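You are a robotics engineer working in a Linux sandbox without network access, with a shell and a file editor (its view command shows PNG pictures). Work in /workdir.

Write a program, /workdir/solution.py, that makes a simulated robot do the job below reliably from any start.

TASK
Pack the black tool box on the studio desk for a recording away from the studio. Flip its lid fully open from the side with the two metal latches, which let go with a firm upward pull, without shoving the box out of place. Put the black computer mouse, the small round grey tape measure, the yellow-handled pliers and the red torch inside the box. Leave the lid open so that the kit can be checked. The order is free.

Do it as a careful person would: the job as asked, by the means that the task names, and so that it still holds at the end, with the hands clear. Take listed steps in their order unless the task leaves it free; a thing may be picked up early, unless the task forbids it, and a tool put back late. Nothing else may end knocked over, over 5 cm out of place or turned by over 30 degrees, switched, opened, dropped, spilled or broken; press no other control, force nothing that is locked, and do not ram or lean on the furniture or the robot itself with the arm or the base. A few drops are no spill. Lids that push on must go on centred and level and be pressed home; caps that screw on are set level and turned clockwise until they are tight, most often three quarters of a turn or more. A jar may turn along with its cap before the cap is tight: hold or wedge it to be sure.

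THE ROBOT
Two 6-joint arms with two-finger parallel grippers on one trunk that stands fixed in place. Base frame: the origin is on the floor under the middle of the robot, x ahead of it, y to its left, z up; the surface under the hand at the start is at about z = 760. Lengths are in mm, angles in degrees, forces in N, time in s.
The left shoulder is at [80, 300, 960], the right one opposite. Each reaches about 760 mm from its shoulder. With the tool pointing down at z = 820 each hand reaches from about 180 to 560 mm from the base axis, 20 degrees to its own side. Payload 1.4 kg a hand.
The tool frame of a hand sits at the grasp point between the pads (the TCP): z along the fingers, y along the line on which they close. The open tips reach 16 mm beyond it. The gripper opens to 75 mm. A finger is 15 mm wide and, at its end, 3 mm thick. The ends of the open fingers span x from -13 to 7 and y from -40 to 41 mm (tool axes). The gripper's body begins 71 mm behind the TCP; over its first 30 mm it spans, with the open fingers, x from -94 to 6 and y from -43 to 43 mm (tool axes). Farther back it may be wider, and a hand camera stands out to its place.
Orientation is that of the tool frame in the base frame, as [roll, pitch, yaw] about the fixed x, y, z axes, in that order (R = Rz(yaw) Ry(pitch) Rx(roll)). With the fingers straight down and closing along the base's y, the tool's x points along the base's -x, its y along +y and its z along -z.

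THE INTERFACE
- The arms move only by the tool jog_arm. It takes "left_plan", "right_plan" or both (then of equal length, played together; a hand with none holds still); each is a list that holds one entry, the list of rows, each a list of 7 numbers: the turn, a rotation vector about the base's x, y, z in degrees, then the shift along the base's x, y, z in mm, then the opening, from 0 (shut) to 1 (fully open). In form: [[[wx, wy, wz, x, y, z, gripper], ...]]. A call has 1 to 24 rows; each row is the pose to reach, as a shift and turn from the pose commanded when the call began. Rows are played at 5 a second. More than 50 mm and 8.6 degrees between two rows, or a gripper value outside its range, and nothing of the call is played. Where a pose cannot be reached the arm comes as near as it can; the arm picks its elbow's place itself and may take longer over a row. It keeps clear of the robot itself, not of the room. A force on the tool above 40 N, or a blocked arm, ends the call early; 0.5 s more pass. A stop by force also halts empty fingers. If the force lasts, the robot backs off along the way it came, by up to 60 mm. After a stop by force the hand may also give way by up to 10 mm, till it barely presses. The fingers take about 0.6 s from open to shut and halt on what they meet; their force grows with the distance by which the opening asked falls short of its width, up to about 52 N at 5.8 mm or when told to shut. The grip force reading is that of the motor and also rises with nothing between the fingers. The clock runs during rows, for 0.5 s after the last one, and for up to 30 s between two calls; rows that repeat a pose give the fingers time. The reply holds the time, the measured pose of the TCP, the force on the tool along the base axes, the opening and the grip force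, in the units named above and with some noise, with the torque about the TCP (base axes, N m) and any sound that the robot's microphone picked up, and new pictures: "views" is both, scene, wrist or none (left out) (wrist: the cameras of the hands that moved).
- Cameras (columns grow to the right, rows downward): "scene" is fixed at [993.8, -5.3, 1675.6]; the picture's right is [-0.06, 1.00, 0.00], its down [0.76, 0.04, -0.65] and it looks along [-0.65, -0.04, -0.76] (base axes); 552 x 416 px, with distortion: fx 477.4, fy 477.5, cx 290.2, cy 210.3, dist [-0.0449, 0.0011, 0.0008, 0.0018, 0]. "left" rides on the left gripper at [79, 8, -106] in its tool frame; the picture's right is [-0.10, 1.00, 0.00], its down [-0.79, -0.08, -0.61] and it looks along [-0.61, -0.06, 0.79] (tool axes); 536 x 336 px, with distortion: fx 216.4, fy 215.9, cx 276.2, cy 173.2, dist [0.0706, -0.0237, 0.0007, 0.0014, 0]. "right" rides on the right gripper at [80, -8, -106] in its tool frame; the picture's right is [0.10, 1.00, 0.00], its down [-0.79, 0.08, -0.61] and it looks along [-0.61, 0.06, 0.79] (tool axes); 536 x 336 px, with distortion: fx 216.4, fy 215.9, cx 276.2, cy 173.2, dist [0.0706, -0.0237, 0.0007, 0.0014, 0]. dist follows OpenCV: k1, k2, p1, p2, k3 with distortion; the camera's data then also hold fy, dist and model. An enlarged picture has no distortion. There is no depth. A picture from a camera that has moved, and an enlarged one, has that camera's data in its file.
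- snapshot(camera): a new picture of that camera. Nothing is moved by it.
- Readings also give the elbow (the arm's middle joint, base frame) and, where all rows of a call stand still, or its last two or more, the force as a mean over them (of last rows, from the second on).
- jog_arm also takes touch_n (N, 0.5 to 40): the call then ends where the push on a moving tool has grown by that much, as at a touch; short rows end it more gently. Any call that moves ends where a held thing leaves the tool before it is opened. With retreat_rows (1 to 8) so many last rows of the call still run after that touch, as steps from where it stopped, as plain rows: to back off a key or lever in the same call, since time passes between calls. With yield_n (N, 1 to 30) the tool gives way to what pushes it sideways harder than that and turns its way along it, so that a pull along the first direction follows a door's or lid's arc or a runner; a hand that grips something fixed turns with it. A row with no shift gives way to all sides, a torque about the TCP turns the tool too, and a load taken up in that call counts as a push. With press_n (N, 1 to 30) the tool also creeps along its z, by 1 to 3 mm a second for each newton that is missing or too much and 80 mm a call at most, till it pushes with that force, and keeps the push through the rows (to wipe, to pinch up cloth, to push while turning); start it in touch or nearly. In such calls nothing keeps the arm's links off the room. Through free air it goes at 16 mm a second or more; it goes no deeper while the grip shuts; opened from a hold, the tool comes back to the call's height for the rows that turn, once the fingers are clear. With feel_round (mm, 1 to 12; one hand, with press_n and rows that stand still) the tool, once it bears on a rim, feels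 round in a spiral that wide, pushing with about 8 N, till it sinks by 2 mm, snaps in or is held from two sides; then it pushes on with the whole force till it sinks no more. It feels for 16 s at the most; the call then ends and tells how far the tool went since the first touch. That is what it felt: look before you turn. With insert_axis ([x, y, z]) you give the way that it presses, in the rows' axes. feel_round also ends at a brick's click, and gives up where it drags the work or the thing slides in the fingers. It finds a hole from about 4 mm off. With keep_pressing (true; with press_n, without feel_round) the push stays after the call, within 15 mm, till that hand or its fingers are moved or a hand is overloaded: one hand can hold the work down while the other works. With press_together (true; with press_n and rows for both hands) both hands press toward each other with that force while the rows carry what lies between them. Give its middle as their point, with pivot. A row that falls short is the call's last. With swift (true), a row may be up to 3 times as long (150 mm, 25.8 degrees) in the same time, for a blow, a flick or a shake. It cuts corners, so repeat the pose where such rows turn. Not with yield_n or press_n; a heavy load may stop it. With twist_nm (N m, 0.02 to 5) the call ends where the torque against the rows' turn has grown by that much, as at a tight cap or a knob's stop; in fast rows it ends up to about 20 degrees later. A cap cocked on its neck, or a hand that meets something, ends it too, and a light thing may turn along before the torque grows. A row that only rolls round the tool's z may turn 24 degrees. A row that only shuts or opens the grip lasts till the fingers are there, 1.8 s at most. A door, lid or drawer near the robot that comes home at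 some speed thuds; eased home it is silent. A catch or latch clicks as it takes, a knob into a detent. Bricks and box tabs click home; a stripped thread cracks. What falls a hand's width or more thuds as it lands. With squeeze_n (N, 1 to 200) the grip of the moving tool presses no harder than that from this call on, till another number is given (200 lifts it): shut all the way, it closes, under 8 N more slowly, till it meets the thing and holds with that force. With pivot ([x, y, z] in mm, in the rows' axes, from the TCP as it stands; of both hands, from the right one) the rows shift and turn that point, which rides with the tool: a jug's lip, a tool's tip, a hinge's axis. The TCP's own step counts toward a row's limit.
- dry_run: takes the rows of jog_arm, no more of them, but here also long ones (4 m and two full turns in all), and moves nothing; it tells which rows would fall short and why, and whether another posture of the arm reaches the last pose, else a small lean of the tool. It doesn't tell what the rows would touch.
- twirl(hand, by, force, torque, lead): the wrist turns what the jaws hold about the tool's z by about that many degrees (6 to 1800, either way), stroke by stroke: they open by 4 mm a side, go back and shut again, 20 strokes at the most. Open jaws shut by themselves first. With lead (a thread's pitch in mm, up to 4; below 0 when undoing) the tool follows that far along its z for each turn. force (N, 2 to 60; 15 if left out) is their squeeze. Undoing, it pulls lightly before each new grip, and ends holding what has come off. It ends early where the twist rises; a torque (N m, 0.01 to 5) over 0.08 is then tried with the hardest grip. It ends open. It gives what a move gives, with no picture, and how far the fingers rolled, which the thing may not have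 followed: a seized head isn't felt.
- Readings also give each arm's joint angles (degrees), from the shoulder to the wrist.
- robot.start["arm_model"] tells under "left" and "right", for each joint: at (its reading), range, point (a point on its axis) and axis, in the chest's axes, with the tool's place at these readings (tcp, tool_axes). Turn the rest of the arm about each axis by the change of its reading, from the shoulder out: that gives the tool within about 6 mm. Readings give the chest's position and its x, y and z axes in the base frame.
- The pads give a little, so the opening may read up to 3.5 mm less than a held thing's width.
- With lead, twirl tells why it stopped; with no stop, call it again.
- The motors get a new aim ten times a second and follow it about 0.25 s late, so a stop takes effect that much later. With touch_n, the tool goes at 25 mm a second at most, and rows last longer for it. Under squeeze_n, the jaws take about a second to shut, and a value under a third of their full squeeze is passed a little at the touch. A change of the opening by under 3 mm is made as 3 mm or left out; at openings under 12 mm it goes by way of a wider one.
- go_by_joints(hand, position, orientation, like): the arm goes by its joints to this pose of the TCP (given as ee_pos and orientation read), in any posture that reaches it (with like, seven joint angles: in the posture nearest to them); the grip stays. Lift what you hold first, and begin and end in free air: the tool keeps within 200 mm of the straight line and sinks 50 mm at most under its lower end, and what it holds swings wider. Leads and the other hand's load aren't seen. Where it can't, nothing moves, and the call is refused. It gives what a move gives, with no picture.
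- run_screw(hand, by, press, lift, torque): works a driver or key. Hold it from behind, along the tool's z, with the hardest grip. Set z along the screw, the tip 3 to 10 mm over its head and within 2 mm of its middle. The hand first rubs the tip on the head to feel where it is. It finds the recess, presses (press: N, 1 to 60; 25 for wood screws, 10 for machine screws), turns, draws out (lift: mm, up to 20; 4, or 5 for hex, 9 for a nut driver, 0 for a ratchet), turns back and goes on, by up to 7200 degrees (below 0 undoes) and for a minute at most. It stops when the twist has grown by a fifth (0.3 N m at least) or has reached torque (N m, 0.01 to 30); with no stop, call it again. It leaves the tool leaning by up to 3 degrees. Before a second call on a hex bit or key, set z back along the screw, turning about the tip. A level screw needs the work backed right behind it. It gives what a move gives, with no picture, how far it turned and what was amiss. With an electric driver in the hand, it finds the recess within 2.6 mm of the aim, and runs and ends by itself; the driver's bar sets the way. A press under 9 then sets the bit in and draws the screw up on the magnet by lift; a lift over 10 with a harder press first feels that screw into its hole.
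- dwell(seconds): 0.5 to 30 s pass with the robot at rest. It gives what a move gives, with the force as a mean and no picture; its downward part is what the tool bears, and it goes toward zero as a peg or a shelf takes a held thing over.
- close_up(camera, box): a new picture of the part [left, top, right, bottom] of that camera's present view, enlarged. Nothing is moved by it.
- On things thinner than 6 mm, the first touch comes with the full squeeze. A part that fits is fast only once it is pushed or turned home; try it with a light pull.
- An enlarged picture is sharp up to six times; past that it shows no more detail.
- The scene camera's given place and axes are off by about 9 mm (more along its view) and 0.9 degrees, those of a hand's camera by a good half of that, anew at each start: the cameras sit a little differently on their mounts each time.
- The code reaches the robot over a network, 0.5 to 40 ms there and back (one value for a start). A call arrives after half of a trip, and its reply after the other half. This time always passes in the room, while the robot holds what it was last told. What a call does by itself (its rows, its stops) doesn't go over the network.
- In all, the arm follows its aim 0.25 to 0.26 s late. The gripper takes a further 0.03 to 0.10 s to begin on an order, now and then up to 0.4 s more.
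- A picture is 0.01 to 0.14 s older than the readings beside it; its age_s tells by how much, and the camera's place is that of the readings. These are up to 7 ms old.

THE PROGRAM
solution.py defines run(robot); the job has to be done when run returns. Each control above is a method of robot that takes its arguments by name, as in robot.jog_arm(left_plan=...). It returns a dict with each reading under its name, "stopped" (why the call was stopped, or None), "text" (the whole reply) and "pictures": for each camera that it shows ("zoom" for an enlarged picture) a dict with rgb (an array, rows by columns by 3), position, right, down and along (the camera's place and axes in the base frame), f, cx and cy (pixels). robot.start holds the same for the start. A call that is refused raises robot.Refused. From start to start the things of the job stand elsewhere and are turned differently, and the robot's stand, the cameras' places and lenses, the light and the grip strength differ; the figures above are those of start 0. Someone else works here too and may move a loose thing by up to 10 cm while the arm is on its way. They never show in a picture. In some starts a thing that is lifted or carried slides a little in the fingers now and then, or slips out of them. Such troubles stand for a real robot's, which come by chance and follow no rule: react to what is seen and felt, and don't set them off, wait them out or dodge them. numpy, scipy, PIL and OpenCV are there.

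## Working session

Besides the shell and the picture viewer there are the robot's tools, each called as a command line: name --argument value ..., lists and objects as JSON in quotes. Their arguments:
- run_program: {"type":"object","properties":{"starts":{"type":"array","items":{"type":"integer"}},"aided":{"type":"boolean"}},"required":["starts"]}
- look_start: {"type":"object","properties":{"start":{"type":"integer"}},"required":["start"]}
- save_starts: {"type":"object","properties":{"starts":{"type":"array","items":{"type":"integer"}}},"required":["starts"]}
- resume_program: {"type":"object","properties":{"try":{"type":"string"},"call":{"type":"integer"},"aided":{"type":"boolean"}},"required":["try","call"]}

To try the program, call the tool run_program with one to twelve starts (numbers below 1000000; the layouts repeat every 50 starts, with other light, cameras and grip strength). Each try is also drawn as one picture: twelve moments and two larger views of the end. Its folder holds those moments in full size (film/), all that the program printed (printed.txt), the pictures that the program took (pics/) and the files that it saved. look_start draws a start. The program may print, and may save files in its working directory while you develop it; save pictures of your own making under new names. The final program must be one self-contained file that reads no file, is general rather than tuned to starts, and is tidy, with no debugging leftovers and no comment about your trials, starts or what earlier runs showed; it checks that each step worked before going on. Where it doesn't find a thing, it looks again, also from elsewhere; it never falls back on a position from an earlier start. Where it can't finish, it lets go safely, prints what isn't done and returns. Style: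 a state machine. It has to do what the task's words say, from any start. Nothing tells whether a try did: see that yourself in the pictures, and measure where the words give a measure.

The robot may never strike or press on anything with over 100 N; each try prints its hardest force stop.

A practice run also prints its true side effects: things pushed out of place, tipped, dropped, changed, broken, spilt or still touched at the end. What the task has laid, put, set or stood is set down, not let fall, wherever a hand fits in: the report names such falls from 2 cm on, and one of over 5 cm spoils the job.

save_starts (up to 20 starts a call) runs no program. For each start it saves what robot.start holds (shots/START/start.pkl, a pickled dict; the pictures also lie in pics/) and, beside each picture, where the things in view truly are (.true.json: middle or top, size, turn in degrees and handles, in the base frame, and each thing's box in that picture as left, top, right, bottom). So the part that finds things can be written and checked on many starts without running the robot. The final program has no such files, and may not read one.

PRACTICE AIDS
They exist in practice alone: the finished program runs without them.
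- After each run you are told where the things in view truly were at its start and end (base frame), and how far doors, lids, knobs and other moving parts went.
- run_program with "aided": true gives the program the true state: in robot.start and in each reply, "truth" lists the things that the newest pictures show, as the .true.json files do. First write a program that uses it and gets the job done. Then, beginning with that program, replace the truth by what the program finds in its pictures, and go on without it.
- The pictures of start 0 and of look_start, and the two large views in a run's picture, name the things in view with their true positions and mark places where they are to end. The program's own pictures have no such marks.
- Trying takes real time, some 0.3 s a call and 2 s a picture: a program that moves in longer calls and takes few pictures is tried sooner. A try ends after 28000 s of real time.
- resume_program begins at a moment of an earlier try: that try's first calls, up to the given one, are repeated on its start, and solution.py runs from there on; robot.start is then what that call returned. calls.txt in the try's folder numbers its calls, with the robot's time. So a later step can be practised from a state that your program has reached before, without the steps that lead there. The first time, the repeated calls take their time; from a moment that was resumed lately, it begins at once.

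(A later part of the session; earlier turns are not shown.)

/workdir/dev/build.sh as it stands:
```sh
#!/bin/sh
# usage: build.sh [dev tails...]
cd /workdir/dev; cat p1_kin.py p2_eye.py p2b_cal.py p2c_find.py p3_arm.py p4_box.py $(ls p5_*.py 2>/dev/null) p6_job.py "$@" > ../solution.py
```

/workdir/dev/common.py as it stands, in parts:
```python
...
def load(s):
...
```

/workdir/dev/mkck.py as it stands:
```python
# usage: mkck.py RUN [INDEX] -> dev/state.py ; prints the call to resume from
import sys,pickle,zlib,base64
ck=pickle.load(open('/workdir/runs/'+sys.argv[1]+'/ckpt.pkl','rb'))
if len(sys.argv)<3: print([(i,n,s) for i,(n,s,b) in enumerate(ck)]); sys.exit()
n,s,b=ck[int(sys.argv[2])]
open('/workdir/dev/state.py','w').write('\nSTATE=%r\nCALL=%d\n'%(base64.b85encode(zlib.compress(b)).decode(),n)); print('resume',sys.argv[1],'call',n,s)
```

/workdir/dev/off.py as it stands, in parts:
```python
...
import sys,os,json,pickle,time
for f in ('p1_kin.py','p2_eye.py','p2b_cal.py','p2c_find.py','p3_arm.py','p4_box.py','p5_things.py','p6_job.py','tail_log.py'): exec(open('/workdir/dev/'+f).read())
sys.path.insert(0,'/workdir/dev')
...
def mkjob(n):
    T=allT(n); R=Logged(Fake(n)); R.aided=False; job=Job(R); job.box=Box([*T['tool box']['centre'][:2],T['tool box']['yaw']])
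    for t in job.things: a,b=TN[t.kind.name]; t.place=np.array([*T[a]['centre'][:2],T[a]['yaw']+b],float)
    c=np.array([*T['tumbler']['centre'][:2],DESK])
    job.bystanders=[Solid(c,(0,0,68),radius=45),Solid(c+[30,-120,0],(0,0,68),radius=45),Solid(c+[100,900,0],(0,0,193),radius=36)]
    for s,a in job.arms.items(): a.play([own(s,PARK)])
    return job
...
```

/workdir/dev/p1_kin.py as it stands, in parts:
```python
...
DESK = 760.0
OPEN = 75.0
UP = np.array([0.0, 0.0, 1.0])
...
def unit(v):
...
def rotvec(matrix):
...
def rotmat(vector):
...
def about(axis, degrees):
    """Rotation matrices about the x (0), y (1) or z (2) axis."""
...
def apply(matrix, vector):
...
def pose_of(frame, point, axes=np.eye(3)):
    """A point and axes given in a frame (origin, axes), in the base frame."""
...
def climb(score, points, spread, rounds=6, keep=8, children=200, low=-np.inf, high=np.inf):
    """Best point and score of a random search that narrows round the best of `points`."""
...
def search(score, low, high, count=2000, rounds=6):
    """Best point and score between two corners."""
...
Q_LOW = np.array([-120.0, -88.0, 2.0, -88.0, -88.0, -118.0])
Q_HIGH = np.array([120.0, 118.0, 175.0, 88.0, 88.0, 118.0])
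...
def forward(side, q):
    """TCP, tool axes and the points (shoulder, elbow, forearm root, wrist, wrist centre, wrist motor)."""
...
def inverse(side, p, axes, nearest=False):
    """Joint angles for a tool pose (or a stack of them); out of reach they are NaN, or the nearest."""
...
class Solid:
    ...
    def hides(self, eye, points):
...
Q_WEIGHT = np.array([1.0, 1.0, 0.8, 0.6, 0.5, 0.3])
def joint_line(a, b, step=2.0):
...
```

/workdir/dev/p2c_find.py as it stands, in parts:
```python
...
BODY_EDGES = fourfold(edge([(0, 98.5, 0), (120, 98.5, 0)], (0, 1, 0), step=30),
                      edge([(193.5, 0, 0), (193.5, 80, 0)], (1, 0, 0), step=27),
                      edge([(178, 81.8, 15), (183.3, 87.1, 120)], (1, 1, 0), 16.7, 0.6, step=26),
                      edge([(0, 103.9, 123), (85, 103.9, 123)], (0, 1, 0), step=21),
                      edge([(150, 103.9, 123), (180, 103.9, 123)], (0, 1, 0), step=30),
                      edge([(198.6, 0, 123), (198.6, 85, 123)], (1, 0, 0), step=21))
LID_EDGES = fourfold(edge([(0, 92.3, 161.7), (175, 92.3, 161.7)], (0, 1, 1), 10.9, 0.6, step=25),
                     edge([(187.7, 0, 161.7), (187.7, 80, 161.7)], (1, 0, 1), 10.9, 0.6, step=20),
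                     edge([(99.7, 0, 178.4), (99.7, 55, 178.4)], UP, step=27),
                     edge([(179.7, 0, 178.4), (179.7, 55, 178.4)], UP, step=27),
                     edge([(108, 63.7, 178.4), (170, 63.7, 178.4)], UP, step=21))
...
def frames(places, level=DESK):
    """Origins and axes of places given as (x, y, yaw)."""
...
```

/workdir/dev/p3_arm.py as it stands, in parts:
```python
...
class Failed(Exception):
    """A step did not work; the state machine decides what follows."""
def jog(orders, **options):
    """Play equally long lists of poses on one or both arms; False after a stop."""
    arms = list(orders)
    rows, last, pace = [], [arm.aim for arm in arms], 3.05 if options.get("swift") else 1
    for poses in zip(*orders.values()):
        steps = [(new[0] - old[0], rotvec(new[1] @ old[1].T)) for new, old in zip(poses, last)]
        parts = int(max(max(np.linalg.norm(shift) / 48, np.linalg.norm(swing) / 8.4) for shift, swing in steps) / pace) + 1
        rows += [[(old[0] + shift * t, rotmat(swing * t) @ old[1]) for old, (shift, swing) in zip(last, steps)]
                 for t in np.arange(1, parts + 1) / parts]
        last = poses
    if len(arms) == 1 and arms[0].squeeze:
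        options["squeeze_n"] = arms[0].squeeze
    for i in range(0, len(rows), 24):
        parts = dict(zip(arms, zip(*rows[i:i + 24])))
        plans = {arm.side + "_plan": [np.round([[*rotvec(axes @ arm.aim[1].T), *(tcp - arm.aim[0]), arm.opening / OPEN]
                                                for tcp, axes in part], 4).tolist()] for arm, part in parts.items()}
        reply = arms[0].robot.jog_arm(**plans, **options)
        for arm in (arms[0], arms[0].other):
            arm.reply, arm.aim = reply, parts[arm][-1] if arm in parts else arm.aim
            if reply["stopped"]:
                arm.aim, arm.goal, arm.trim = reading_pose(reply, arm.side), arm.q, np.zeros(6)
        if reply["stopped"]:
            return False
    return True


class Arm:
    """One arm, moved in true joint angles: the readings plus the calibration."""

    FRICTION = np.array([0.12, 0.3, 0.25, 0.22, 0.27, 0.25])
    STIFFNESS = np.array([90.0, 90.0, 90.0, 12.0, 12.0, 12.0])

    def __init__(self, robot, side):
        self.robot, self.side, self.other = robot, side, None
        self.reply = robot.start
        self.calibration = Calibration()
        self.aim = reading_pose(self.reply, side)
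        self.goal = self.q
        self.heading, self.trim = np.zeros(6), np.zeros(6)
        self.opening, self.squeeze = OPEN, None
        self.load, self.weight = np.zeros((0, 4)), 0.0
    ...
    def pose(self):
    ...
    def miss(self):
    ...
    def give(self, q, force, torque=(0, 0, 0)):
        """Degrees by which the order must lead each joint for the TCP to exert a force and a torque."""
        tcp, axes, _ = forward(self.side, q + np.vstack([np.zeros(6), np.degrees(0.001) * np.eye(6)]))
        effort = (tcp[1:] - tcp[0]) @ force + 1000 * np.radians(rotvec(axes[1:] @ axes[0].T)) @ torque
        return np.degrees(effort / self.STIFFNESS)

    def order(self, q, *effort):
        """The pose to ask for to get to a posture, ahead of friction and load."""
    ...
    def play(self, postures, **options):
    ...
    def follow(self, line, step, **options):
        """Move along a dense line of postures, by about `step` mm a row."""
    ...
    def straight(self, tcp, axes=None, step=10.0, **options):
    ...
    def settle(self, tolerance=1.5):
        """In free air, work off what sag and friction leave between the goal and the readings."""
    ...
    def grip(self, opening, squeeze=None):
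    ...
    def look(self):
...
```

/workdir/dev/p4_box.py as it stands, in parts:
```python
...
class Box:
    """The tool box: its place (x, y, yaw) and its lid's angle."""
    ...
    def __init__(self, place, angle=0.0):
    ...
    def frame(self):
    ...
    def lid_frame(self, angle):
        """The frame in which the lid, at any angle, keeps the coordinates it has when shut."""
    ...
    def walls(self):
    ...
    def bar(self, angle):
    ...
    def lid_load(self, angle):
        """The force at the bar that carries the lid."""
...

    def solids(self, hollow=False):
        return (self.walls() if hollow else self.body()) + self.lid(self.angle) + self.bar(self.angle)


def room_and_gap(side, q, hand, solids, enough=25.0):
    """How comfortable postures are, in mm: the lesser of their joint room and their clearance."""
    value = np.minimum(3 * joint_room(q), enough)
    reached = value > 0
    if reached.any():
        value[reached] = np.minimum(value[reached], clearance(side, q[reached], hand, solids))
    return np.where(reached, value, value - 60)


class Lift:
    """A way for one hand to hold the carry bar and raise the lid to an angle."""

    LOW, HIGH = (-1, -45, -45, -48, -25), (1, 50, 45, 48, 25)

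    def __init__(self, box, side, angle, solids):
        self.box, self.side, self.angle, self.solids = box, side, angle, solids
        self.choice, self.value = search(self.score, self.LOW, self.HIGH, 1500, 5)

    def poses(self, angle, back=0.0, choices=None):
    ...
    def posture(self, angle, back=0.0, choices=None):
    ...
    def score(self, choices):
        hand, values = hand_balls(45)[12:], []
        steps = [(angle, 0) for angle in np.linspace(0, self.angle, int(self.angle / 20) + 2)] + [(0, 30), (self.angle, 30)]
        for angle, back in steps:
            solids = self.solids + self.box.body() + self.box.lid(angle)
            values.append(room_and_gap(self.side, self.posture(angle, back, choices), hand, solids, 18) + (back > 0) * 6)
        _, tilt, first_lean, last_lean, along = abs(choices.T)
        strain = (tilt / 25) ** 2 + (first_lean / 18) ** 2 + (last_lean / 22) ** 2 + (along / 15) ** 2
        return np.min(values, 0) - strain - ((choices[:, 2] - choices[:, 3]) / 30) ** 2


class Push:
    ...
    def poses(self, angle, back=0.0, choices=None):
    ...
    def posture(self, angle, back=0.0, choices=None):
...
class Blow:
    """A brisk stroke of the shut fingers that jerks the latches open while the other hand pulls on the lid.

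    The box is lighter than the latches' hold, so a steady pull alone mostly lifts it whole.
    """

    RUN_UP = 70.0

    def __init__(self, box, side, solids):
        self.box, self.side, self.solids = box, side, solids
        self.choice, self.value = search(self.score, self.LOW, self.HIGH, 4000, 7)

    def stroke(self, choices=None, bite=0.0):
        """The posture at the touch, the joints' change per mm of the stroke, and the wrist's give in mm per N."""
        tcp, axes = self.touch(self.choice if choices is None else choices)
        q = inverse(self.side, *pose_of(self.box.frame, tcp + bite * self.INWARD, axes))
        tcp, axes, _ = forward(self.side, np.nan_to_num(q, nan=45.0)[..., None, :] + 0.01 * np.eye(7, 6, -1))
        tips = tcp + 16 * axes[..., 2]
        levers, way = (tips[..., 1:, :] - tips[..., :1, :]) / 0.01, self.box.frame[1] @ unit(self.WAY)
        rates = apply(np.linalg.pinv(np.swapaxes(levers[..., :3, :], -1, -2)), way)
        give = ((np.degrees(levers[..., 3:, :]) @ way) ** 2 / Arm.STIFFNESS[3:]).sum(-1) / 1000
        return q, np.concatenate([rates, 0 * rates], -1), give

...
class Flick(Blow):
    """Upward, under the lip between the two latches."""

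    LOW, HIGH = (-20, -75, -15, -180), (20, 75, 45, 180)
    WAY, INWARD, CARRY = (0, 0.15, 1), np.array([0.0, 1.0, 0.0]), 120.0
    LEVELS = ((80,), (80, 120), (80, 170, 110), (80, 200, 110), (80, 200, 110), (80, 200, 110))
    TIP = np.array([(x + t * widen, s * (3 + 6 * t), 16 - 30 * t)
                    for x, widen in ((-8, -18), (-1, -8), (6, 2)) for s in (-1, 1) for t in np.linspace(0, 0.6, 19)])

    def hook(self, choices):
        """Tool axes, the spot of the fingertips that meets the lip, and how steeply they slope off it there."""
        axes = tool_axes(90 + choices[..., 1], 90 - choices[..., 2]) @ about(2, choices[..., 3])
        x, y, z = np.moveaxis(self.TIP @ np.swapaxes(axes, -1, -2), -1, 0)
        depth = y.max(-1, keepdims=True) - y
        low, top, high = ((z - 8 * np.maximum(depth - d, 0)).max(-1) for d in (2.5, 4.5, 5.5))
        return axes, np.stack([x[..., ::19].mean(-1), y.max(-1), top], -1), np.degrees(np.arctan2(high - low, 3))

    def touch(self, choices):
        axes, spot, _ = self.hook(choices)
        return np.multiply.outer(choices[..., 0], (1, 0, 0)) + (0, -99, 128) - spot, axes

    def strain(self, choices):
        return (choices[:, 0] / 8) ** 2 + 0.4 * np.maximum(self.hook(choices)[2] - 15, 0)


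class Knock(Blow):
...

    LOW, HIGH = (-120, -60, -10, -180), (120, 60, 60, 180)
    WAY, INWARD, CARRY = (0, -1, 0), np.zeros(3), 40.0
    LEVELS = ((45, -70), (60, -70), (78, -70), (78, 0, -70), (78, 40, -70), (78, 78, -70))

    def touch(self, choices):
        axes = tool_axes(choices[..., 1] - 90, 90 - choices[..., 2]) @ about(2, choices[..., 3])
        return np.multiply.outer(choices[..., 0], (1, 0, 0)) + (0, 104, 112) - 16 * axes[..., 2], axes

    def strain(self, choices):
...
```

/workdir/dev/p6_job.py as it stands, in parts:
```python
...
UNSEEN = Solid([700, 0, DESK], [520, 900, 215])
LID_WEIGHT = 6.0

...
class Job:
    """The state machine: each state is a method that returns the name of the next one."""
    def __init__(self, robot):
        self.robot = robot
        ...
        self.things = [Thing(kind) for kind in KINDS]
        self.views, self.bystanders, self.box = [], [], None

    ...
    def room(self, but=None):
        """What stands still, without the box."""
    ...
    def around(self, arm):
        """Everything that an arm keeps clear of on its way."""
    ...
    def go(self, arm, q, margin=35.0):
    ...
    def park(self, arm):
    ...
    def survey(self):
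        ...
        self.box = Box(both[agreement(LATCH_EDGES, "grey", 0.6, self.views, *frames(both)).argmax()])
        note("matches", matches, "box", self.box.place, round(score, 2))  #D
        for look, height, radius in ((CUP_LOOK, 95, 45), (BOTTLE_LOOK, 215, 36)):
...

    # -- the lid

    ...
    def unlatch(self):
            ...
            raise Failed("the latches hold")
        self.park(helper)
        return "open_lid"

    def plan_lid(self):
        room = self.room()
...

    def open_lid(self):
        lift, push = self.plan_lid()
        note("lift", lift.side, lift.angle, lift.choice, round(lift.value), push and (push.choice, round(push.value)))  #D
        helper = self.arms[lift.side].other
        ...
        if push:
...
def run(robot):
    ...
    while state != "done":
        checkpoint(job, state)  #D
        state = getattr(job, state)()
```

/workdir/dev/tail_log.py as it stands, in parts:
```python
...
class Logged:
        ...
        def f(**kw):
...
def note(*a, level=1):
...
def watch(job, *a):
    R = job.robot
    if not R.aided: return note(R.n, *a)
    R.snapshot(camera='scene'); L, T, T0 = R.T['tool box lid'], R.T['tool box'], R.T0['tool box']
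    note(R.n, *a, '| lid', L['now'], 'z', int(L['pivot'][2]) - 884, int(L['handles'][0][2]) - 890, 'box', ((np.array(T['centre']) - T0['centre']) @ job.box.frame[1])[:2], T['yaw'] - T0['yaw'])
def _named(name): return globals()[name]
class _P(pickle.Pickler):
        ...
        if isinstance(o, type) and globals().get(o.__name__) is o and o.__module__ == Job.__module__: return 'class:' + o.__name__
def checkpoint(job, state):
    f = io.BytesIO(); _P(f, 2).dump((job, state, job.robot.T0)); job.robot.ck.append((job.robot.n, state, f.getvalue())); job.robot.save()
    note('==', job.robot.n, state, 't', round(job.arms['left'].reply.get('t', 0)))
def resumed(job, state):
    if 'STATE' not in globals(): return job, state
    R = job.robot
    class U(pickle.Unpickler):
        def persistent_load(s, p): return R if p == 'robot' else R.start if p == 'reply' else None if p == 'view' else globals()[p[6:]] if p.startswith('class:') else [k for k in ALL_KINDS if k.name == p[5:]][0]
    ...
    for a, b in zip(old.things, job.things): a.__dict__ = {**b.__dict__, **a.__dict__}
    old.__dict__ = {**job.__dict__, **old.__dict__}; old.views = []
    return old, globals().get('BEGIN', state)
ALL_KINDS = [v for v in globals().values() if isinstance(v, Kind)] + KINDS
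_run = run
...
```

View /workdir/view/v.png

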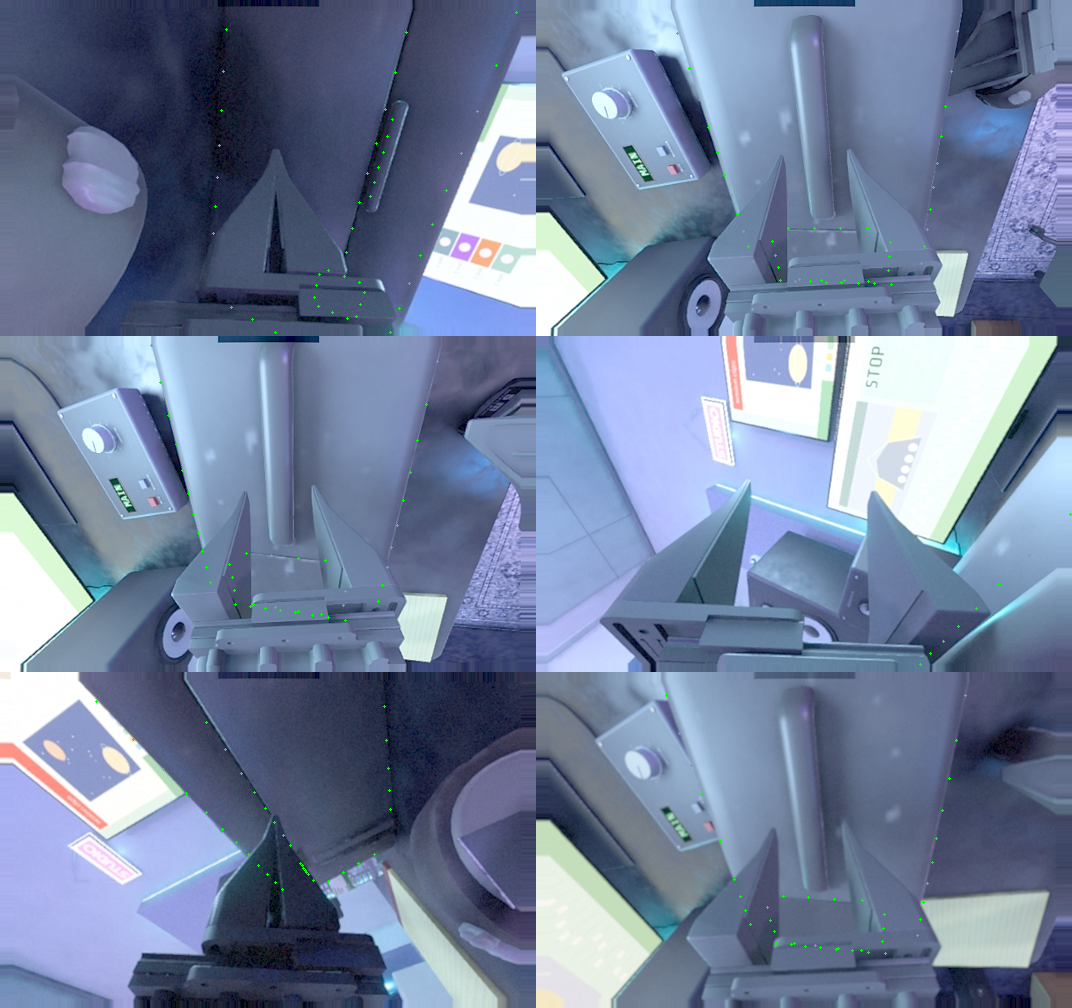

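```bash
cd /workdir/dev; python3 - <<'E'
import re
s=open('p4_box.py').read()
s=s.replace('''    def solids(self, hollow=False):
        return (self.walls() if hollow else self.body()) + self.lid(self.angle) + self.bar(self.angle)
''','''    def solids(self, hollow=False):
        return (self.walls() if hollow else self.body()) + self.lid(self.angle) + self.bar(self.angle)

    def agreement(self, views, states, sigma):
        """How well the views bear out states (x, y, yaw, lid angle) of the box."""
        body = frames(states)
        hinge, axes = pose_of(body, self.HINGE, about(0, -states[:, 3]))
        lid = hinge - apply(axes, self.HINGE), axes
        return (agreement(BODY_EDGES, "grey", sigma, views, *body) + agreement(LID_EDGES, "grey", sigma, views, *lid)) / 2

    def fit(self, views, reach, angles):
        """The best state within `reach` mm of the present place, and its score."""
        spread = np.array([reach, reach, reach / 3])
        low, high = np.append(self.place - spread, angles[0]), np.append(self.place + spread, angles[1])
        state = search(lambda x: self.agreement(views, x, 2.5), low, high, 60 * int(reach), 3)[0]
        for sigma in (1.2, 0.6):
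            state, score = climb(lambda x: self.agreement(views, x, sigma), state[None], np.multiply(sigma, (4, 4, 1, 2)), 5, 6, 80, low, high)
        return state, score
''')
s=s.replace('''    def __init__(self, box, side, angle, solids):
        self.box, self.side, self.angle, self.solids = box, side, angle, solids
''','''    def __init__(self, box, side, angle, solids, lean=0.0):
        self.box, self.side, self.angle, self.solids, self.lean = box, side, angle, solids, lean
''')
s=s.replace('''        _, tilt, first_lean, last_lean, along = abs(choices.T)
''','''        _, tilt, first_lean, last_lean, along = (choices - (0, 0, self.lean, self.lean, 0)).T
''')
s=s.replace('''    The box is lighter than the latches' hold, so a steady pull alone mostly lifts it whole.
    """
''','''    The box is lighter than the latches' hold, so a steady pull alone mostly lifts it whole.
    A level gives the stroke's two rows (mm), the other hand's extra pull (N) and the fingers' bite (mm).
    """
''')
s=s.replace('''    def stroke(self, choices=None, bite=0.0):
        """The posture at the touch, the joints' change per mm of the stroke, and the wrist's give in mm per N."""
        tcp, axes = self.touch(self.choice if choices is None else choices)
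        q = inverse(self.side, *pose_of(self.box.frame, tcp + bite * self.INWARD, axes))
''','''    def posture(self, run, bite=0.0):
        q, rates, _ = self.stroke(self.choice, bite)
        return q + run * rates

    def stroke(self, choices, bite=0.0):
        """The posture at the touch, the joints' change per mm of the stroke, and the wrist's give in mm per N."""
        tcp, axes = self.touch(choices)
        q = inverse(self.side, *pose_of(self.box.frame, tcp + bite * self.INWARD, axes))
''')
s=s.replace('''    WAY, INWARD, CARRY = (0, 0.15, 1), np.array([0.0, 1.0, 0.0]), 120.0
    LEVELS = ((80,), (80, 120), (80, 170, 110), (80, 200, 110), (80, 200, 110), (80, 200, 110))
''','''    WAY, INWARD, CARRY, LEAN = (0, 0.15, 1), np.array([0.0, 1.0, 0.0]), 150.0, 0.0
    LEVELS = ((75, 100, 0, 2), (75, 160, 0, 2), (75, 215, 0, 3), (75, 215, 0, 6), (75, 215, 8, 3), (75, 215, 8, 0))
''')
s=s.replace('''    WAY, INWARD, CARRY = (0, -1, 0), np.zeros(3), 40.0
    LEVELS = ((45, -70), (60, -70), (78, -70), (78, 0, -70), (78, 40, -70), (78, 78, -70))
''','''    WAY, INWARD, CARRY, LEAN = (0, -1, 0), np.zeros(3), 40.0, -22.0
    LEVELS = ((70, -70, 0, 0), (75, -70, 10, 0), (75, -70, 20, 0), (75, -70, 30, 0), (75, -20, 30, 0), (75, -20, 38, 0))
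''')
s=s.replace("(0, 104, 112) - 16","(0, 104, 118) - 16")
open('p4_box.py','w').write(s)

s=open('p6_job.py').read()
a=s.index('    # -- the lid'); b=s.index('    def plan_lid(self):')
new='''    def viewpoint(self, arm, point, distance, earlier=()):
        """A posture in which the hand's camera sees a point well, and from another side than `earlier` views."""
        solids, screens = self.around(arm), self.box.solids(hollow=True) if point[2] < DESK + 60 else []

        def score(q):
            tcp, axes, _ = forward(arm.side, q)
            eye = tcp + apply(axes, CAMERA)
            ray = unit(point - eye)
            value = -1.5 * np.degrees(np.arccos(np.clip((ray * apply(axes, SIGHT)).sum(1), -1, 1)))
            value -= 0.15 * abs(np.linalg.norm(point - eye, axis=1) - distance) + 60 * np.maximum(ray[:, 2] + 0.8, 0)
            value -= 0.06 * np.linalg.norm((q - arm.goal) * Q_WEIGHT, axis=1) + 80 * sum(s.hides(eye, point) for s in screens)
            value -= sum(60 * np.maximum(0.5 - np.linalg.norm(ray - unit(point - view.position), axis=1), 0) for view in earlier)
            return value + 2 * room_and_gap(arm.side, q, arm.balls, solids, 40)

        return search(score, Q_LOW + 12, Q_HIGH - 12, 3000, 7)

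    def find_box(self, angles):
        """Look at the box with both hands and correct its place and its lid's angle."""
        views = []
        for reach in (25, 110):
            for arm in self.arms.values():
                self.go(arm, self.viewpoint(arm, self.box.frame[0] + 110 * UP, 430, views)[0])
                views.append(arm.look())
            state, score = self.box.fit(views, reach, angles)
            note("box fit", state[:3] - self.box.place, state[3], score)  #D
            if score > 0.36 and np.linalg.norm(state[:2] - self.box.place[:2]) < 0.8 * reach:
                self.box.place, self.box.angle = state[:3], state[3]
                return
        raise Failed("the box is not where it was")

    # -- the lid

    def take_bar(self, lift):
        """Grip the carry bar, and note how the hand then lies in the box's frame."""
        arm = self.arms[lift.side]
        arm.opening = 45.0
        self.go(arm, lift.posture(0, 30))
        arm.settle()
        arm.straight(*lift.poses(self.box.angle), step=6)
        arm.grip(0, 200)
        if not 14 < arm.width < 30:
            raise Failed("the carry bar is not in the hand")
        origin, axes = self.box.frame
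        self.box.place[:2] += (arm.miss @ axes[:, 1]) * axes[:2, 1]
        lift.held = (arm.pose[0] - self.box.frame[0]) @ axes, axes.T @ arm.pose[1]
        note("bar", arm.side, arm.width, "miss", arm.miss @ self.box.frame[1])  #D
        return arm

    def leave_bar(self, arm, lift, angle):
        arm.grip(45)
        arm.weight, arm.trim = 0.0, np.zeros(6)
        arm.straight(*lift.poses(angle, 30))

    def lid_rises(self, arm):
        """Pull the bar up harder and harder, short of lifting the box; True if the lid comes."""
        low = arm.pose[0][2]
        for arm.weight in (11, 14, 17, 19, 21):
            arm.play([arm.goal] * 2)
            note("  pull", arm.weight, "rise", round(arm.pose[0][2] - low), level=1)  #D
            if arm.width < 14:
                raise Failed("the carry bar slipped out")
            if arm.pose[0][2] > low + 22:
                return True
        return False

    def set_back(self, arm, lift):
        """Lower the bar over the box's own place, which draws the box back there."""
        tcp, axes = pose_of(Box(self.home).frame, *lift.held)
        rest = inverse(arm.side, tcp + 5 * UP, axes, nearest=True)
        arm.weight, arm.trim = 2.0, np.zeros(6)
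        arm.follow(joint_line(arm.q, rest), 6)
        for _ in range(8):
            if np.linalg.norm(arm.miss[:2]) < 4 or arm.width < 14:
                break
            arm.trim = np.clip(arm.trim + 0.6 * (rest - arm.q), -8, 8)
            arm.play([rest] * 2)
        arm.trim = np.zeros(6)
        arm.play([arm.q] * 2)
        now, turned = arm.pose
        self.box.place = self.home + np.append((now - tcp)[:2], rotvec(turned @ axes.T)[2])

    def plan_unlatch(self):
        plans = []
        for (side, arm), style in itertools.product(self.arms.items(), (Flick, Knock)):
            lift = max((Lift(self.box, side, angle, self.room(), style.LEAN) for angle in (18, 8)),
                       key=lambda lift: min(lift.value, 5) + 0.4 * lift.angle)
            if lift.value > -15:
                holder = arm.solids(lift.posture(0)) + arm.solids(lift.posture(lift.angle))
                plans.append((lift, style(self.box, arm.other.side, self.room() + holder)))
        if not plans:
            raise Failed("the carry bar is out of reach")
        return max(plans, key=lambda plan: min(plan[0].value, 0) + 0.2 * plan[0].value + plan[1].value)

    def jolt(self, arm, lift, blow):
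        """The stroke, with a tug on the bar; then the holding hand goes with the lid and the other one draws back."""
        helper = arm.other
        first, second, tug, bite = blow.LEVELS[min(self.jolts, len(blow.LEVELS) - 1)]
        self.jolts += 1
        helper.follow(joint_line(helper.goal, blow.posture(-blow.RUN_UP, bite)), 12)
        helper.settle()
        pulls = [arm.order(arm.goal, arm.weight * UP + tug * self.box.lid_frame(45)[1][:, 2]),
                 arm.order(lift.posture(lift.angle), self.box.lid_load(lift.angle))]
        jog({arm: pulls, helper: [helper.order(blow.posture(run, bite)) for run in (first, second)]}, swift=True)
        watch(self, "blow", first, second, tug, bite, "width", arm.width)  #D
        if second > 0:
            helper.straight(forward(helper.side, helper.goal)[0] - 60 * self.box.frame[1][:, 1], step=20)
        else:
            helper.follow(joint_line(helper.goal, blow.posture(-blow.RUN_UP)), 25)

    def unlatch(self):
        """One try: one hand pulls on the carry bar, and where that is not enough the other one jolts the box."""
        lift, blow = self.plan_unlatch()
        note("lift", lift.side, lift.angle, lift.choice, round(lift.value), type(blow).__name__, blow.choice, round(blow.value), "give", blow.stroke(blow.choice)[2])  #D
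        helper = self.arms[blow.side]
        self.park(helper.other)
        helper.opening = 0.0
        self.go(helper, blow.posture(10 - blow.RUN_UP, -15), 25)
        arm = self.take_bar(lift)
        free = self.lid_rises(arm)
        watch(self, "pulled", free)  #D
        if not free:
            self.jolt(arm, lift, blow)
            watch(self, "drawn back")  #D
            if arm.width < 14:
                raise Failed("the carry bar slipped out")
            self.set_back(arm, lift)
            watch(self, "set back", self.box.place - self.home)  #D
            free = self.lid_rises(arm)
            watch(self, "pulled", free)  #D
        self.set_back(arm, lift)
        self.leave_bar(arm, lift, 0)
        watch(self, "set back", self.box.place - self.home)  #D
        helper.opening = OPEN
        self.find_box((0, 4))
        return "open_lid" if free else "unlatch"

'''
s=s[:a]+new+s[b:]
s=s.replace("self.views, self.bystanders, self.box = [], [], None","self.views, self.bystanders, self.box, self.home, self.jolts = [], [], None, None, 0")
s=s.replace('''        note("matches"''','''        self.home = self.box.place.copy()
        note("matches"''')
s=s.replace("LID_WEIGHT = 6.0","CAMERA, SIGHT = np.array([80.0, 0.0, -106.0]), unit([-0.33, 0.0, 0.94])\nLID_WEIGHT = 6.0")
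s=s.replace('''        lift, push = self.plan_lid()
''','''        lift, push = self.plan_lid()
''')
s=s.replace('''            self.park(helper)
        return "done"''','''            self.park(helper)
        self.find_box((60, 110))
        watch(self, "end")  #D
        return "done"''')
s=s.replace('''        checkpoint(job, state)  #D
''','''        checkpoint(job, state)  #D
        if job.jolts > 6: break  #D
''')
s=s.replace('''        state = getattr(job, state)()
''','''        state = getattr(job, state)()
    checkpoint(job, state)  #D
''')
open('p6_job.py','w').write(s)
s=open('tail_log.py').read()
s=s.replace("old.views = []\n","old.views = []\n    if old.home is None: old.home = old.box.place.copy()\n")
open('tail_log.py','w').write(s)
s=open('off.py').read()
s=s.replace("    for t in job.things: a,b","    job.home=job.box.place.copy()\n    for t in job.things: a,b")
open('off.py','w').write(s)
E
cat > t31.py <<'E'
from off import *
Arm.width=property(lambda s: max(s.reply[s.side+'_gripper_width'],21))
Box.fit=lambda s,v,r,a:(np.append(s.place,0 if a[0]==0 else 105),1.)
for n in map(int,sys.argv[1:]):
    job=mkjob(n); os.chdir('/tmp'); t=time.time(); job.jolts=3
    h=Job.lid_rises; c=[0]
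    def hang(s,*a): h(s,*a); c[0]+=1; return c[0]>1
    Job.lid_rises=hang
    print(job.unlatch()); print(job.open_lid(), job.robot.n,time.time()-t); Job.lid_rises=h
    for name,kw,r in job.robot.log:
        if kw.get('swift'): print(np.array(kw['left_plan'][0]),np.array(kw['right_plan'][0]))
E
export OMP_NUM_THREADS=1 OPENBLAS_NUM_THREADS=1; (python3 t31.py 16 > /tmp/a.txt 2>&1 &  python3 t31.py 19 > /tmp/b.txt 2>&1; wait); grep -v '  pull' /tmp/a.txt /tmp/b.txt -h
```

```text
lift right 18 [ 0.  44.  11.2 32.5  2.3] 12 Flick [10.2 25.   7.6 92.1] -1 give 1.42
bar right 21 miss [-1.8  0.9 -1.2]
13 pulled False
19 blow 75 215 0 6 width 21
20 drawn back
23 set back [3.6 7.5 0.6]
24 pulled True
28 set back [7.7 6.3 0.2]
box fit [0. 0. 0.] 0.0 1.0
open_lid
lift left 20 [  0.5 -14.3  10.   36.5  -1.1] 14 (array([  5.5,  46.8,  -0.5,   4. ,  -7. ,  23.5, -88.9]), 22)
bar left 21 miss [ 1.3 -0.4 -4. ]
50 lifted 21 [ 2.7 14.5 25.4]
52 under [-0.7  1.2 11.1]
55 left
57 pushed [ 0.6 -2.  15.8]
box fit [0. 0. 0.] 105.0 1.0
66 end
done 66 11.922077178955078
[[-17.6 -10.6   2.5  20.    0.8 144.4   0. ]
 [-34.  -21.4   4.8  12.2  42.6 275.8   0. ]] [[  0.    0.    0.    0.    0.    0.    0. ]
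 [ -4.9   0.4  -2.2  24.  -22.4  -4.4   0. ]]
lift left 18 [  0.7   0.2 -22.6 -22.4  -0.4] 18 Knock [  1.3   1.9   9.2 -66.8] 9 give 0.03
bar left 21 miss [ 0.7 -0.7 -3.8]
14 pulled False
20 blow 75 -70 30 0 width 21
21 drawn back
25 set back [ 7.  -0.5  0.5]
26 pulled True
30 set back [ 7.2 -0.9  0.6]
box fit [0. 0. 0.] 0.0 1.0
open_lid
lift left 103 [  0.1  -2.  -17.6  14.8   1.3] 15 None
bar left 21 miss [-0.9 -0.  -2.3]
46 lifted 21 [-1.1  0.1 -5.3]
51 left
box fit [0. 0. 0.] 105.0 1.0
56 end
done 56 10.215710401535034
[[  3.6   3.7   1.7 -50.6  22.6  45.    0. ]
 [ -2.3 -12.3  -0.1 -42.2   5.5   3.6   0. ]] [[ 10.6  -4.5 -15.7 143.2 -26.3  -3.6   0. ]
 [  0.    0.    0.    0.    0.    0.    0. ]]
```

```bash
cd /workdir/dev; python3 - <<'E'
s=open('p3_arm.py').read()
a=s.index('    rows, last, pace'); b=s.index('    if len(arms) == 1 and')
s=s[:a]+'''    rows, last = [], [arm.aim for arm in arms]
    for poses in zip(*orders.values()):
        steps = [(new[0] - old[0], rotvec(new[1] @ old[1].T)) for new, old in zip(poses, last)]
        size = max(max(np.linalg.norm(shift) / 49, np.linalg.norm(swing) / 8.45) for shift, swing in steps)
        shares = [3 / max(size, 3)] if options.get("swift") else np.linspace(0, 1, int(size) + 2)[1:]
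        rows += [[(old[0] + shift * t, rotmat(swing * t) @ old[1]) for old, (shift, swing) in zip(last, steps)] for t in shares]
        last = rows[-1]
'''+s[b:]
open('p3_arm.py','w').write(s)
s=open('tail_log.py').read()
s=s.replace("def checkpoint(job, state):\n","def checkpoint(job, state):\n    if job.robot.log and job.robot.log[-1][0] != 'jog_arm': job.robot.dwell(seconds=0.5)\n")
s=s.replace("""    if 'STATE' not in globals(): return job, state
    R = job.robot
""","""    R = job.robot
    if 'STATES' not in globals() or R.start['t'] == 0: return job, state
    _, STATE, CALL = min(STATES, key=lambda s: abs(s[0] - R.start['t']))
    R.base = CALL
""")
s=s.replace("job.robot.ck.append((job.robot.n, state, f.getvalue()))","job.robot.ck.append((job.robot.n, state, f.getvalue(), (job.robot.log[-1][2] if job.robot.log else job.robot.start)['t']))")
open('tail_log.py','w').write(s)
open('mkck.py','w').write('''# usage: mkck.py RUN | RUN:INDEX ... -> dev/state.py ; prints the calls to resume from
import sys,pickle,zlib,base64
out=[]
for a in sys.argv[1:]:
    run,*i=a.split(':'); ck=pickle.load(open('/workdir/runs/'+run+'/ckpt.pkl','rb'))
    if not i: print(run,[(i,c[0],c[1]) for i,c in enumerate(ck)]); continue
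    n,s,b,*t=ck[int(i[0])]; t=t[0] if t else pickle.load(open('/workdir/runs/'+run+'/log.pkl','rb'))[1][n-1][2]['t']
    out.append((t,base64.b85encode(zlib.compress(b)).decode(),n)); print('resume',run,'call',n,s,t)
if out: open('/workdir/dev/state.py','w').write('\\nSTATES=%r\\n'%out)
''')
E
python3 mkck.py 032_start16:1 032_start19:1; ./build.sh state.py tail_log.py
```

```text
resume 032_start16 call 48 unlatch 85.2
resume 032_start19 call 48 unlatch 84.5
```

resume_program --try "032_start16" --call 48 --aided true

```text
start 16: the program ran to its end; ended at 134 s after 27 calls; force stops 0; side effects: none; picture: runs/033_start16/film.png
truly, at the start (base frame, mm): tool box lid middle [521.0, 53.0, 927.0], turned to -0.0 degrees (shut 0.0, open 105.0); computer mouse middle [575.0, -288.0, 779.0], turned -112.0 degrees; tool box middle [522.0, 53.0, 821.0], turned -93.0 degrees; tape measure middle [283.0, 50.0, 793.0], turned 47.0 degrees; pliers middle [321.0, -333.0, 768.0], turned 122.0 degrees; torch middle [298.0, -154.0, 782.0], turned -164.0 degrees; tumbler middle [540.0, -460.0, 806.0], turned -90.0 degrees; notepad middle [430.0, 480.0, 764.0], turned -90.0 degrees; mug middle [570.0, -580.0, 807.0], turned -30.0 degrees; controller stop key middle [720.0, -302.0, 794.0], slid to -0.0 (shut 0.0, open 3.0); controller undo key middle [720.0, -336.0, 794.0], slid to -0.0 (shut 0.0, open 3.0); controller play key middle [720.0, -268.0, 794.0], slid to -0.0 (shut 0.0, open 3.0); controller bounce key middle [720.0, -370.0, 794.0], slid to -0.0 (shut 0.0, open 3.0); controller record key middle [720.0, -234.0, 794.0], slid to -0.0 (shut 0.0, open 3.0); controller arm key middle [720.0, -200.0, 794.0], slid to -0.0 (shut 0.0,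 open 3.0); water bottle middle [640.0, 440.0, 866.0], turned -90.0 degrees
truly, at the end (base frame, mm): tool box lid middle [525.0, 53.0, 931.0], turned to 2.4 degrees (shut 0.0, open 105.0); computer mouse middle [575.0, -288.0, 779.0], turned -112.0 degrees; tool box middle [525.0, 53.0, 822.0], turned -94.0 degrees; tape measure middle [283.0, 50.0, 793.0], turned 47.0 degrees; pliers middle [321.0, -333.0, 768.0], turned 122.0 degrees; torch middle [298.0, -154.0, 782.0], turned -164.0 degrees; interface monitor knob middle [844.0, 5.0, 821.0], turned to 67.5 degrees (shut 0.0, open 270.0); lid middle [640.0, 440.0, 970.0], turned -90.0 degrees; audio interface middle [840.0, 50.0, 785.0], turned -85.0 degrees; controller arm key middle [720.0, -200.0, 794.0], slid to -0.0 (shut 0.0, open 3.0); water bottle middle [640.0, 440.0, 866.0], turned -90.0 degrees; controller record key middle [720.0, -234.0, 794.0], slid to -0.0 (shut 0.0, open 3.0)
truly, parts that move: tool box lid turns from 0 (shut) to 105 (open) degrees: -0 at the start, -0 to 26.7 on the way, 2.4 at the end; controller stop key slides from 0 (shut) to 3 (open) mm: -0 at the start, -0 to -0 on the way, -0 at the end; controller undo key slides from 0 (shut) to 3 (open) mm: -0 at the start, -0 to -0 on the way, -0 at the end; controller play key slides from 0 (shut) to 3 (open) mm: -0 at the start, -0 to -0 on the way, -0 at the end; controller bounce key slides from 0 (shut) to 3 (open) mm: -0 at the start, -0 to -0 on the way, -0 at the end; controller record key slides from 0 (shut) to 3 (open) mm: -0 at the start, -0 to -0 on the way, -0 at the end; controller arm key slides from 0 (shut) to 3 (open) mm: -0 at the start, -0 to -0 on the way, -0 at the end; controller level fader slides from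 0 (shut) to 70 (open) mm: 35 at the start, 35 to 35 on the way, 35 at the end
== 48 unlatch t 85
lift right 18 [ 0.2 39.2 12.3 38.5 -0.2] 11 Flick [ 8.9 24.8  7.2 92.8] -2 give 1.43
bar right 22.0 miss [-0.3 -2.   3.7]
  pull 11 rise 3
  pull 14 rise 4
  pull 17 rise 4
  pull 19 rise 5
  call 62 STOP stopped in row 2 (right hand): the arm was blocked; the commanded pose is now the measured one
  pull 21 rise 1
63 pulled False | lid 0.0 z 1 1 box [-0.  1.] 0.0
67 blow 75 100 0 2 width 16.9 | lid 26.7 z 1 96 box [-0.1  3. ] -1.0
69 drawn back | lid 26.7 z 1 96 box [-0.1  3. ] -1.0
  call 72 STOP stopped in row 2 (right hand): the held thing left the tool; the commanded pose is now the measured one
74 set back [-30.8   7.3   0.2] | lid 2.4 z 1 9 box [-0.1  3. ] -1.0
  pull 11 rise 44
Traceback (most recent call last):
  File "solution.py", line 1360, in run
    try: _run(robot)
         ~~~~^^^^^^^
  File "solution.py", line 1300, in run
    state = getattr(job, state)()
  File "solution.py", line 1233, in unlatch
    free = self.lid_rises(arm)
  File "solution.py", line 1166, in lid_rises
    raise Failed("the carry bar slipped out")
<run_path>.Failed: the carry bar slipped out
```

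resume_program --try "032_start19" --call 48 --aided true

```text
start 19: the program ran to its end; ended at 122 s after 24 calls; force stops 0; side effects: none; picture: runs/034_start19/film.png
truly, at the start (base frame, mm): tool box lid middle [533.0, 90.0, 927.0], turned to -0.0 degrees (shut 0.0, open 105.0); computer mouse middle [493.0, -207.0, 779.0], turned -112.0 degrees; tool box middle [532.0, 90.0, 821.0], turned 79.0 degrees; tape measure middle [294.0, 130.0, 793.0], turned 146.0 degrees; pliers middle [318.0, -342.0, 768.0], turned -142.0 degrees; torch middle [266.0, -181.0, 782.0], turned 49.0 degrees; tumbler middle [490.0, -460.0, 806.0], turned -90.0 degrees; notepad middle [380.0, 480.0, 764.0], turned -90.0 degrees; controller stop key middle [670.0, -302.0, 794.0], slid to -0.0 (shut 0.0, open 3.0); controller play key middle [670.0, -268.0, 794.0], slid to -0.0 (shut 0.0, open 3.0); controller undo key middle [670.0, -336.0, 794.0], slid to -0.0 (shut 0.0, open 3.0); controller record key middle [670.0, -234.0, 794.0], slid to -0.0 (shut 0.0, open 3.0); controller bounce key middle [670.0, -370.0, 794.0], slid to -0.0 (shut 0.0, open 3.0); controller arm key middle [670.0, -200.0, 794.0], slid to -0.0 (shut 0.0, open 3.0); mug middle [520.0, -580.0, 807.0], turned -30.0 degrees; water bottle middle [590.0, 440.0, 866.0], turned -90.0 degrees
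truly, at the end (base frame, mm): tool box lid middle [558.0, 84.0, 927.0], turned to -0.0 degrees (shut 0.0, open 105.0); tool box middle [557.0, 84.0, 822.0], turned 79.0 degrees; tape measure middle [294.0, 130.0, 793.0], turned 146.0 degrees; pliers middle [318.0, -342.0, 768.0], turned -142.0 degrees; torch middle [266.0, -181.0, 782.0], turned 49.0 degrees; interface mute key middle [749.0, 122.0, 814.0], slid to -0.0 (shut 0.0, open 3.0); interface speaker pair key middle [752.0, 87.0, 814.0], slid to -0.0 (shut 0.0, open 3.0); interface monitor knob middle [794.0, 5.0, 821.0], turned to 67.5 degrees (shut 0.0, open 270.0); lid middle [590.0, 440.0, 970.0], turned -90.0 degrees; audio interface middle [790.0, 50.0, 785.0], turned -85.0 degrees; notepad middle [380.0, 480.0, 764.0], turned -90.0 degrees; water bottle middle [590.0, 440.0, 866.0], turned -90.0 degrees; controller arm key middle [670.0, -200.0, 794.0], slid to -0.0 (shut 0.0, open 3.0); controller record key middle [670.0, -234.0, 794.0], slid to -0.0 (shut 0.0, open 3.0)
truly, parts that move: tool box lid turns from 0 (shut) to 105 (open) degrees: -0 at the start, -0 to -0 on the way, -0 at the end; controller stop key slides from 0 (shut) to 3 (open) mm: -0 at the start, -0 to -0 on the way, -0 at the end; controller play key slides from 0 (shut) to 3 (open) mm: -0 at the start, -0 to -0 on the way, -0 at the end; controller undo key slides from 0 (shut) to 3 (open) mm: -0 at the start, -0 to -0 on the way, -0 at the end; controller record key slides from 0 (shut) to 3 (open) mm: -0 at the start, -0 to -0 on the way, -0 at the end; controller bounce key slides from 0 (shut) to 3 (open) mm: -0 at the start, -0 to -0 on the way, -0 at the end; controller arm key slides from 0 (shut) to 3 (open) mm: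 -0 at the start, -0 to -0 on the way, -0 at the end; interface mute key slides from 0 (shut) to 3 (open) mm: -0 at the start, -0 to -0 on the way, -0 at the end
== 48 unlatch t 84
lift left 18 [  0.7   0.2 -22.6 -22.4  -0.4] 18 Knock [ -1.3   1.3   9.6 -66.5] 9 give 0.03
bar left 21.2 miss [-2.4 -1.3  3. ]
  pull 11 rise 3
  pull 14 rise 4
  pull 17 rise 7
  pull 19 rise 8
  pull 21 rise 10
65 pulled False | lid 0.0 z 10 0 box [-0.4 -3.1] 0.0
  call 69 STOP stopped in row 2 (left hand): the held thing left the tool; the commanded pose is now the measured one
70 blow 70 -70 0 0 width 0.0 | lid -0.0 z 1 1 box [ -0.9 -25.7] 0.0
72 drawn back | lid -0.0 z 1 1 box [ -0.9 -25.7] 0.0
Traceback (most recent call last):
  File "solution.py", line 1360, in run
    try: _run(robot)
         ~~~~^^^^^^^
  File "solution.py", line 1300, in run
    state = getattr(job, state)()
  File "solution.py", line 1230, in unlatch
    raise Failed("the carry bar slipped out")
<run_path>.Failed: the carry bar slipped out
```

```bash
cd /workdir/dev; python3 - <<'E'
s=open('p3_arm.py').read()
s=s.replace('''        return np.degrees(effort / self.STIFFNESS)
''','''        lead = np.degrees(effort / self.STIFFNESS)
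        return lead * self.WRIST_LEAD / max(*abs(lead[3:]), self.WRIST_LEAD)
''')
s=s.replace('''    STIFFNESS = np.array([90.0, 90.0, 90.0, 12.0, 12.0, 12.0])
''','''    STIFFNESS = np.array([90.0, 90.0, 90.0, 12.0, 12.0, 12.0])
    WRIST_LEAD = 9.0
''')
open('p3_arm.py','w').write(s)
s=open('p4_box.py').read()
s=s.replace("40.0, -22.0","40.0, -8.0")
open('p4_box.py','w').write(s)
s=open('p6_job.py').read()
s=s.replace('''        arm.grip(0, 200)
        if not 14 < arm.width < 30:
''','''        arm.weight, arm.opening, arm.squeeze = -5.0, 0.0, 200
        arm.play([arm.goal] * 5)
        arm.weight, arm.goal = 0.0, arm.q if 0 else arm.goal
        if not BAR_LOST < arm.width < 30:
''').replace("arm.weight, arm.goal = 0.0, arm.q if 0 else arm.goal","arm.weight = 0.0")
s=s.replace('''            if arm.width < 14:
                raise Failed("the carry bar slipped out")
            if arm.pose[0][2] > low + 22:
                return True
        return False
''','''            if arm.width < BAR_LOST or arm.pose[0][2] > low + 22:
                return arm.width > BAR_LOST
        return False
''')
s=s.replace("            note(\"  pull\", arm.weight, \"rise\", round(arm.pose[0][2] - low), level=1)  #D\n","            note(\"  pull\", arm.weight, \"rise\", round(arm.pose[0][2] - low), arm.width, level=1 if arm.weight > 20 else 2)  #D\n")
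s=s.replace('''        tcp, axes = pose_of(Box(self.home).frame, *lift.held)
''','''        if arm.width < BAR_LOST:
            return False
        tcp, axes = pose_of(Box(self.home).frame, *lift.held)
''')
s=s.replace("< 4 or arm.width < 14:","< 4 or arm.width < BAR_LOST:")
s=s.replace('''        now, turned = arm.pose
        self.box.place = self.home + np.append((now - tcp)[:2], rotvec(turned @ axes.T)[2])
''','''        if arm.width > BAR_LOST:
            self.box.place = self.home + np.append((arm.pose[0] - tcp)[:2], rotvec(arm.pose[1] @ axes.T)[2])
        return arm.width > BAR_LOST
''')
s=s.replace('''        if not free:
            self.jolt(arm, lift, blow)
            watch(self, "drawn back")  #D
            if arm.width < 14:
                raise Failed("the carry bar slipped out")
            self.set_back(arm, lift)
            watch(self, "set back", self.box.place - self.home)  #D
            free = self.lid_rises(arm)
''','''        if not free and arm.width > BAR_LOST:
            self.jolt(arm, lift, blow)
            free = self.set_back(arm, lift) and self.lid_rises(arm)
''')
s=s.replace("LID_WEIGHT = 6.0","LID_WEIGHT, BAR_LOST = 6.0, 14.0")
open('p6_job.py','w').write(s)
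E
./build.sh state.py tail_log.py; grep -n "BAR_LOST" p6_job.py | wc -l
```

```text
9
```

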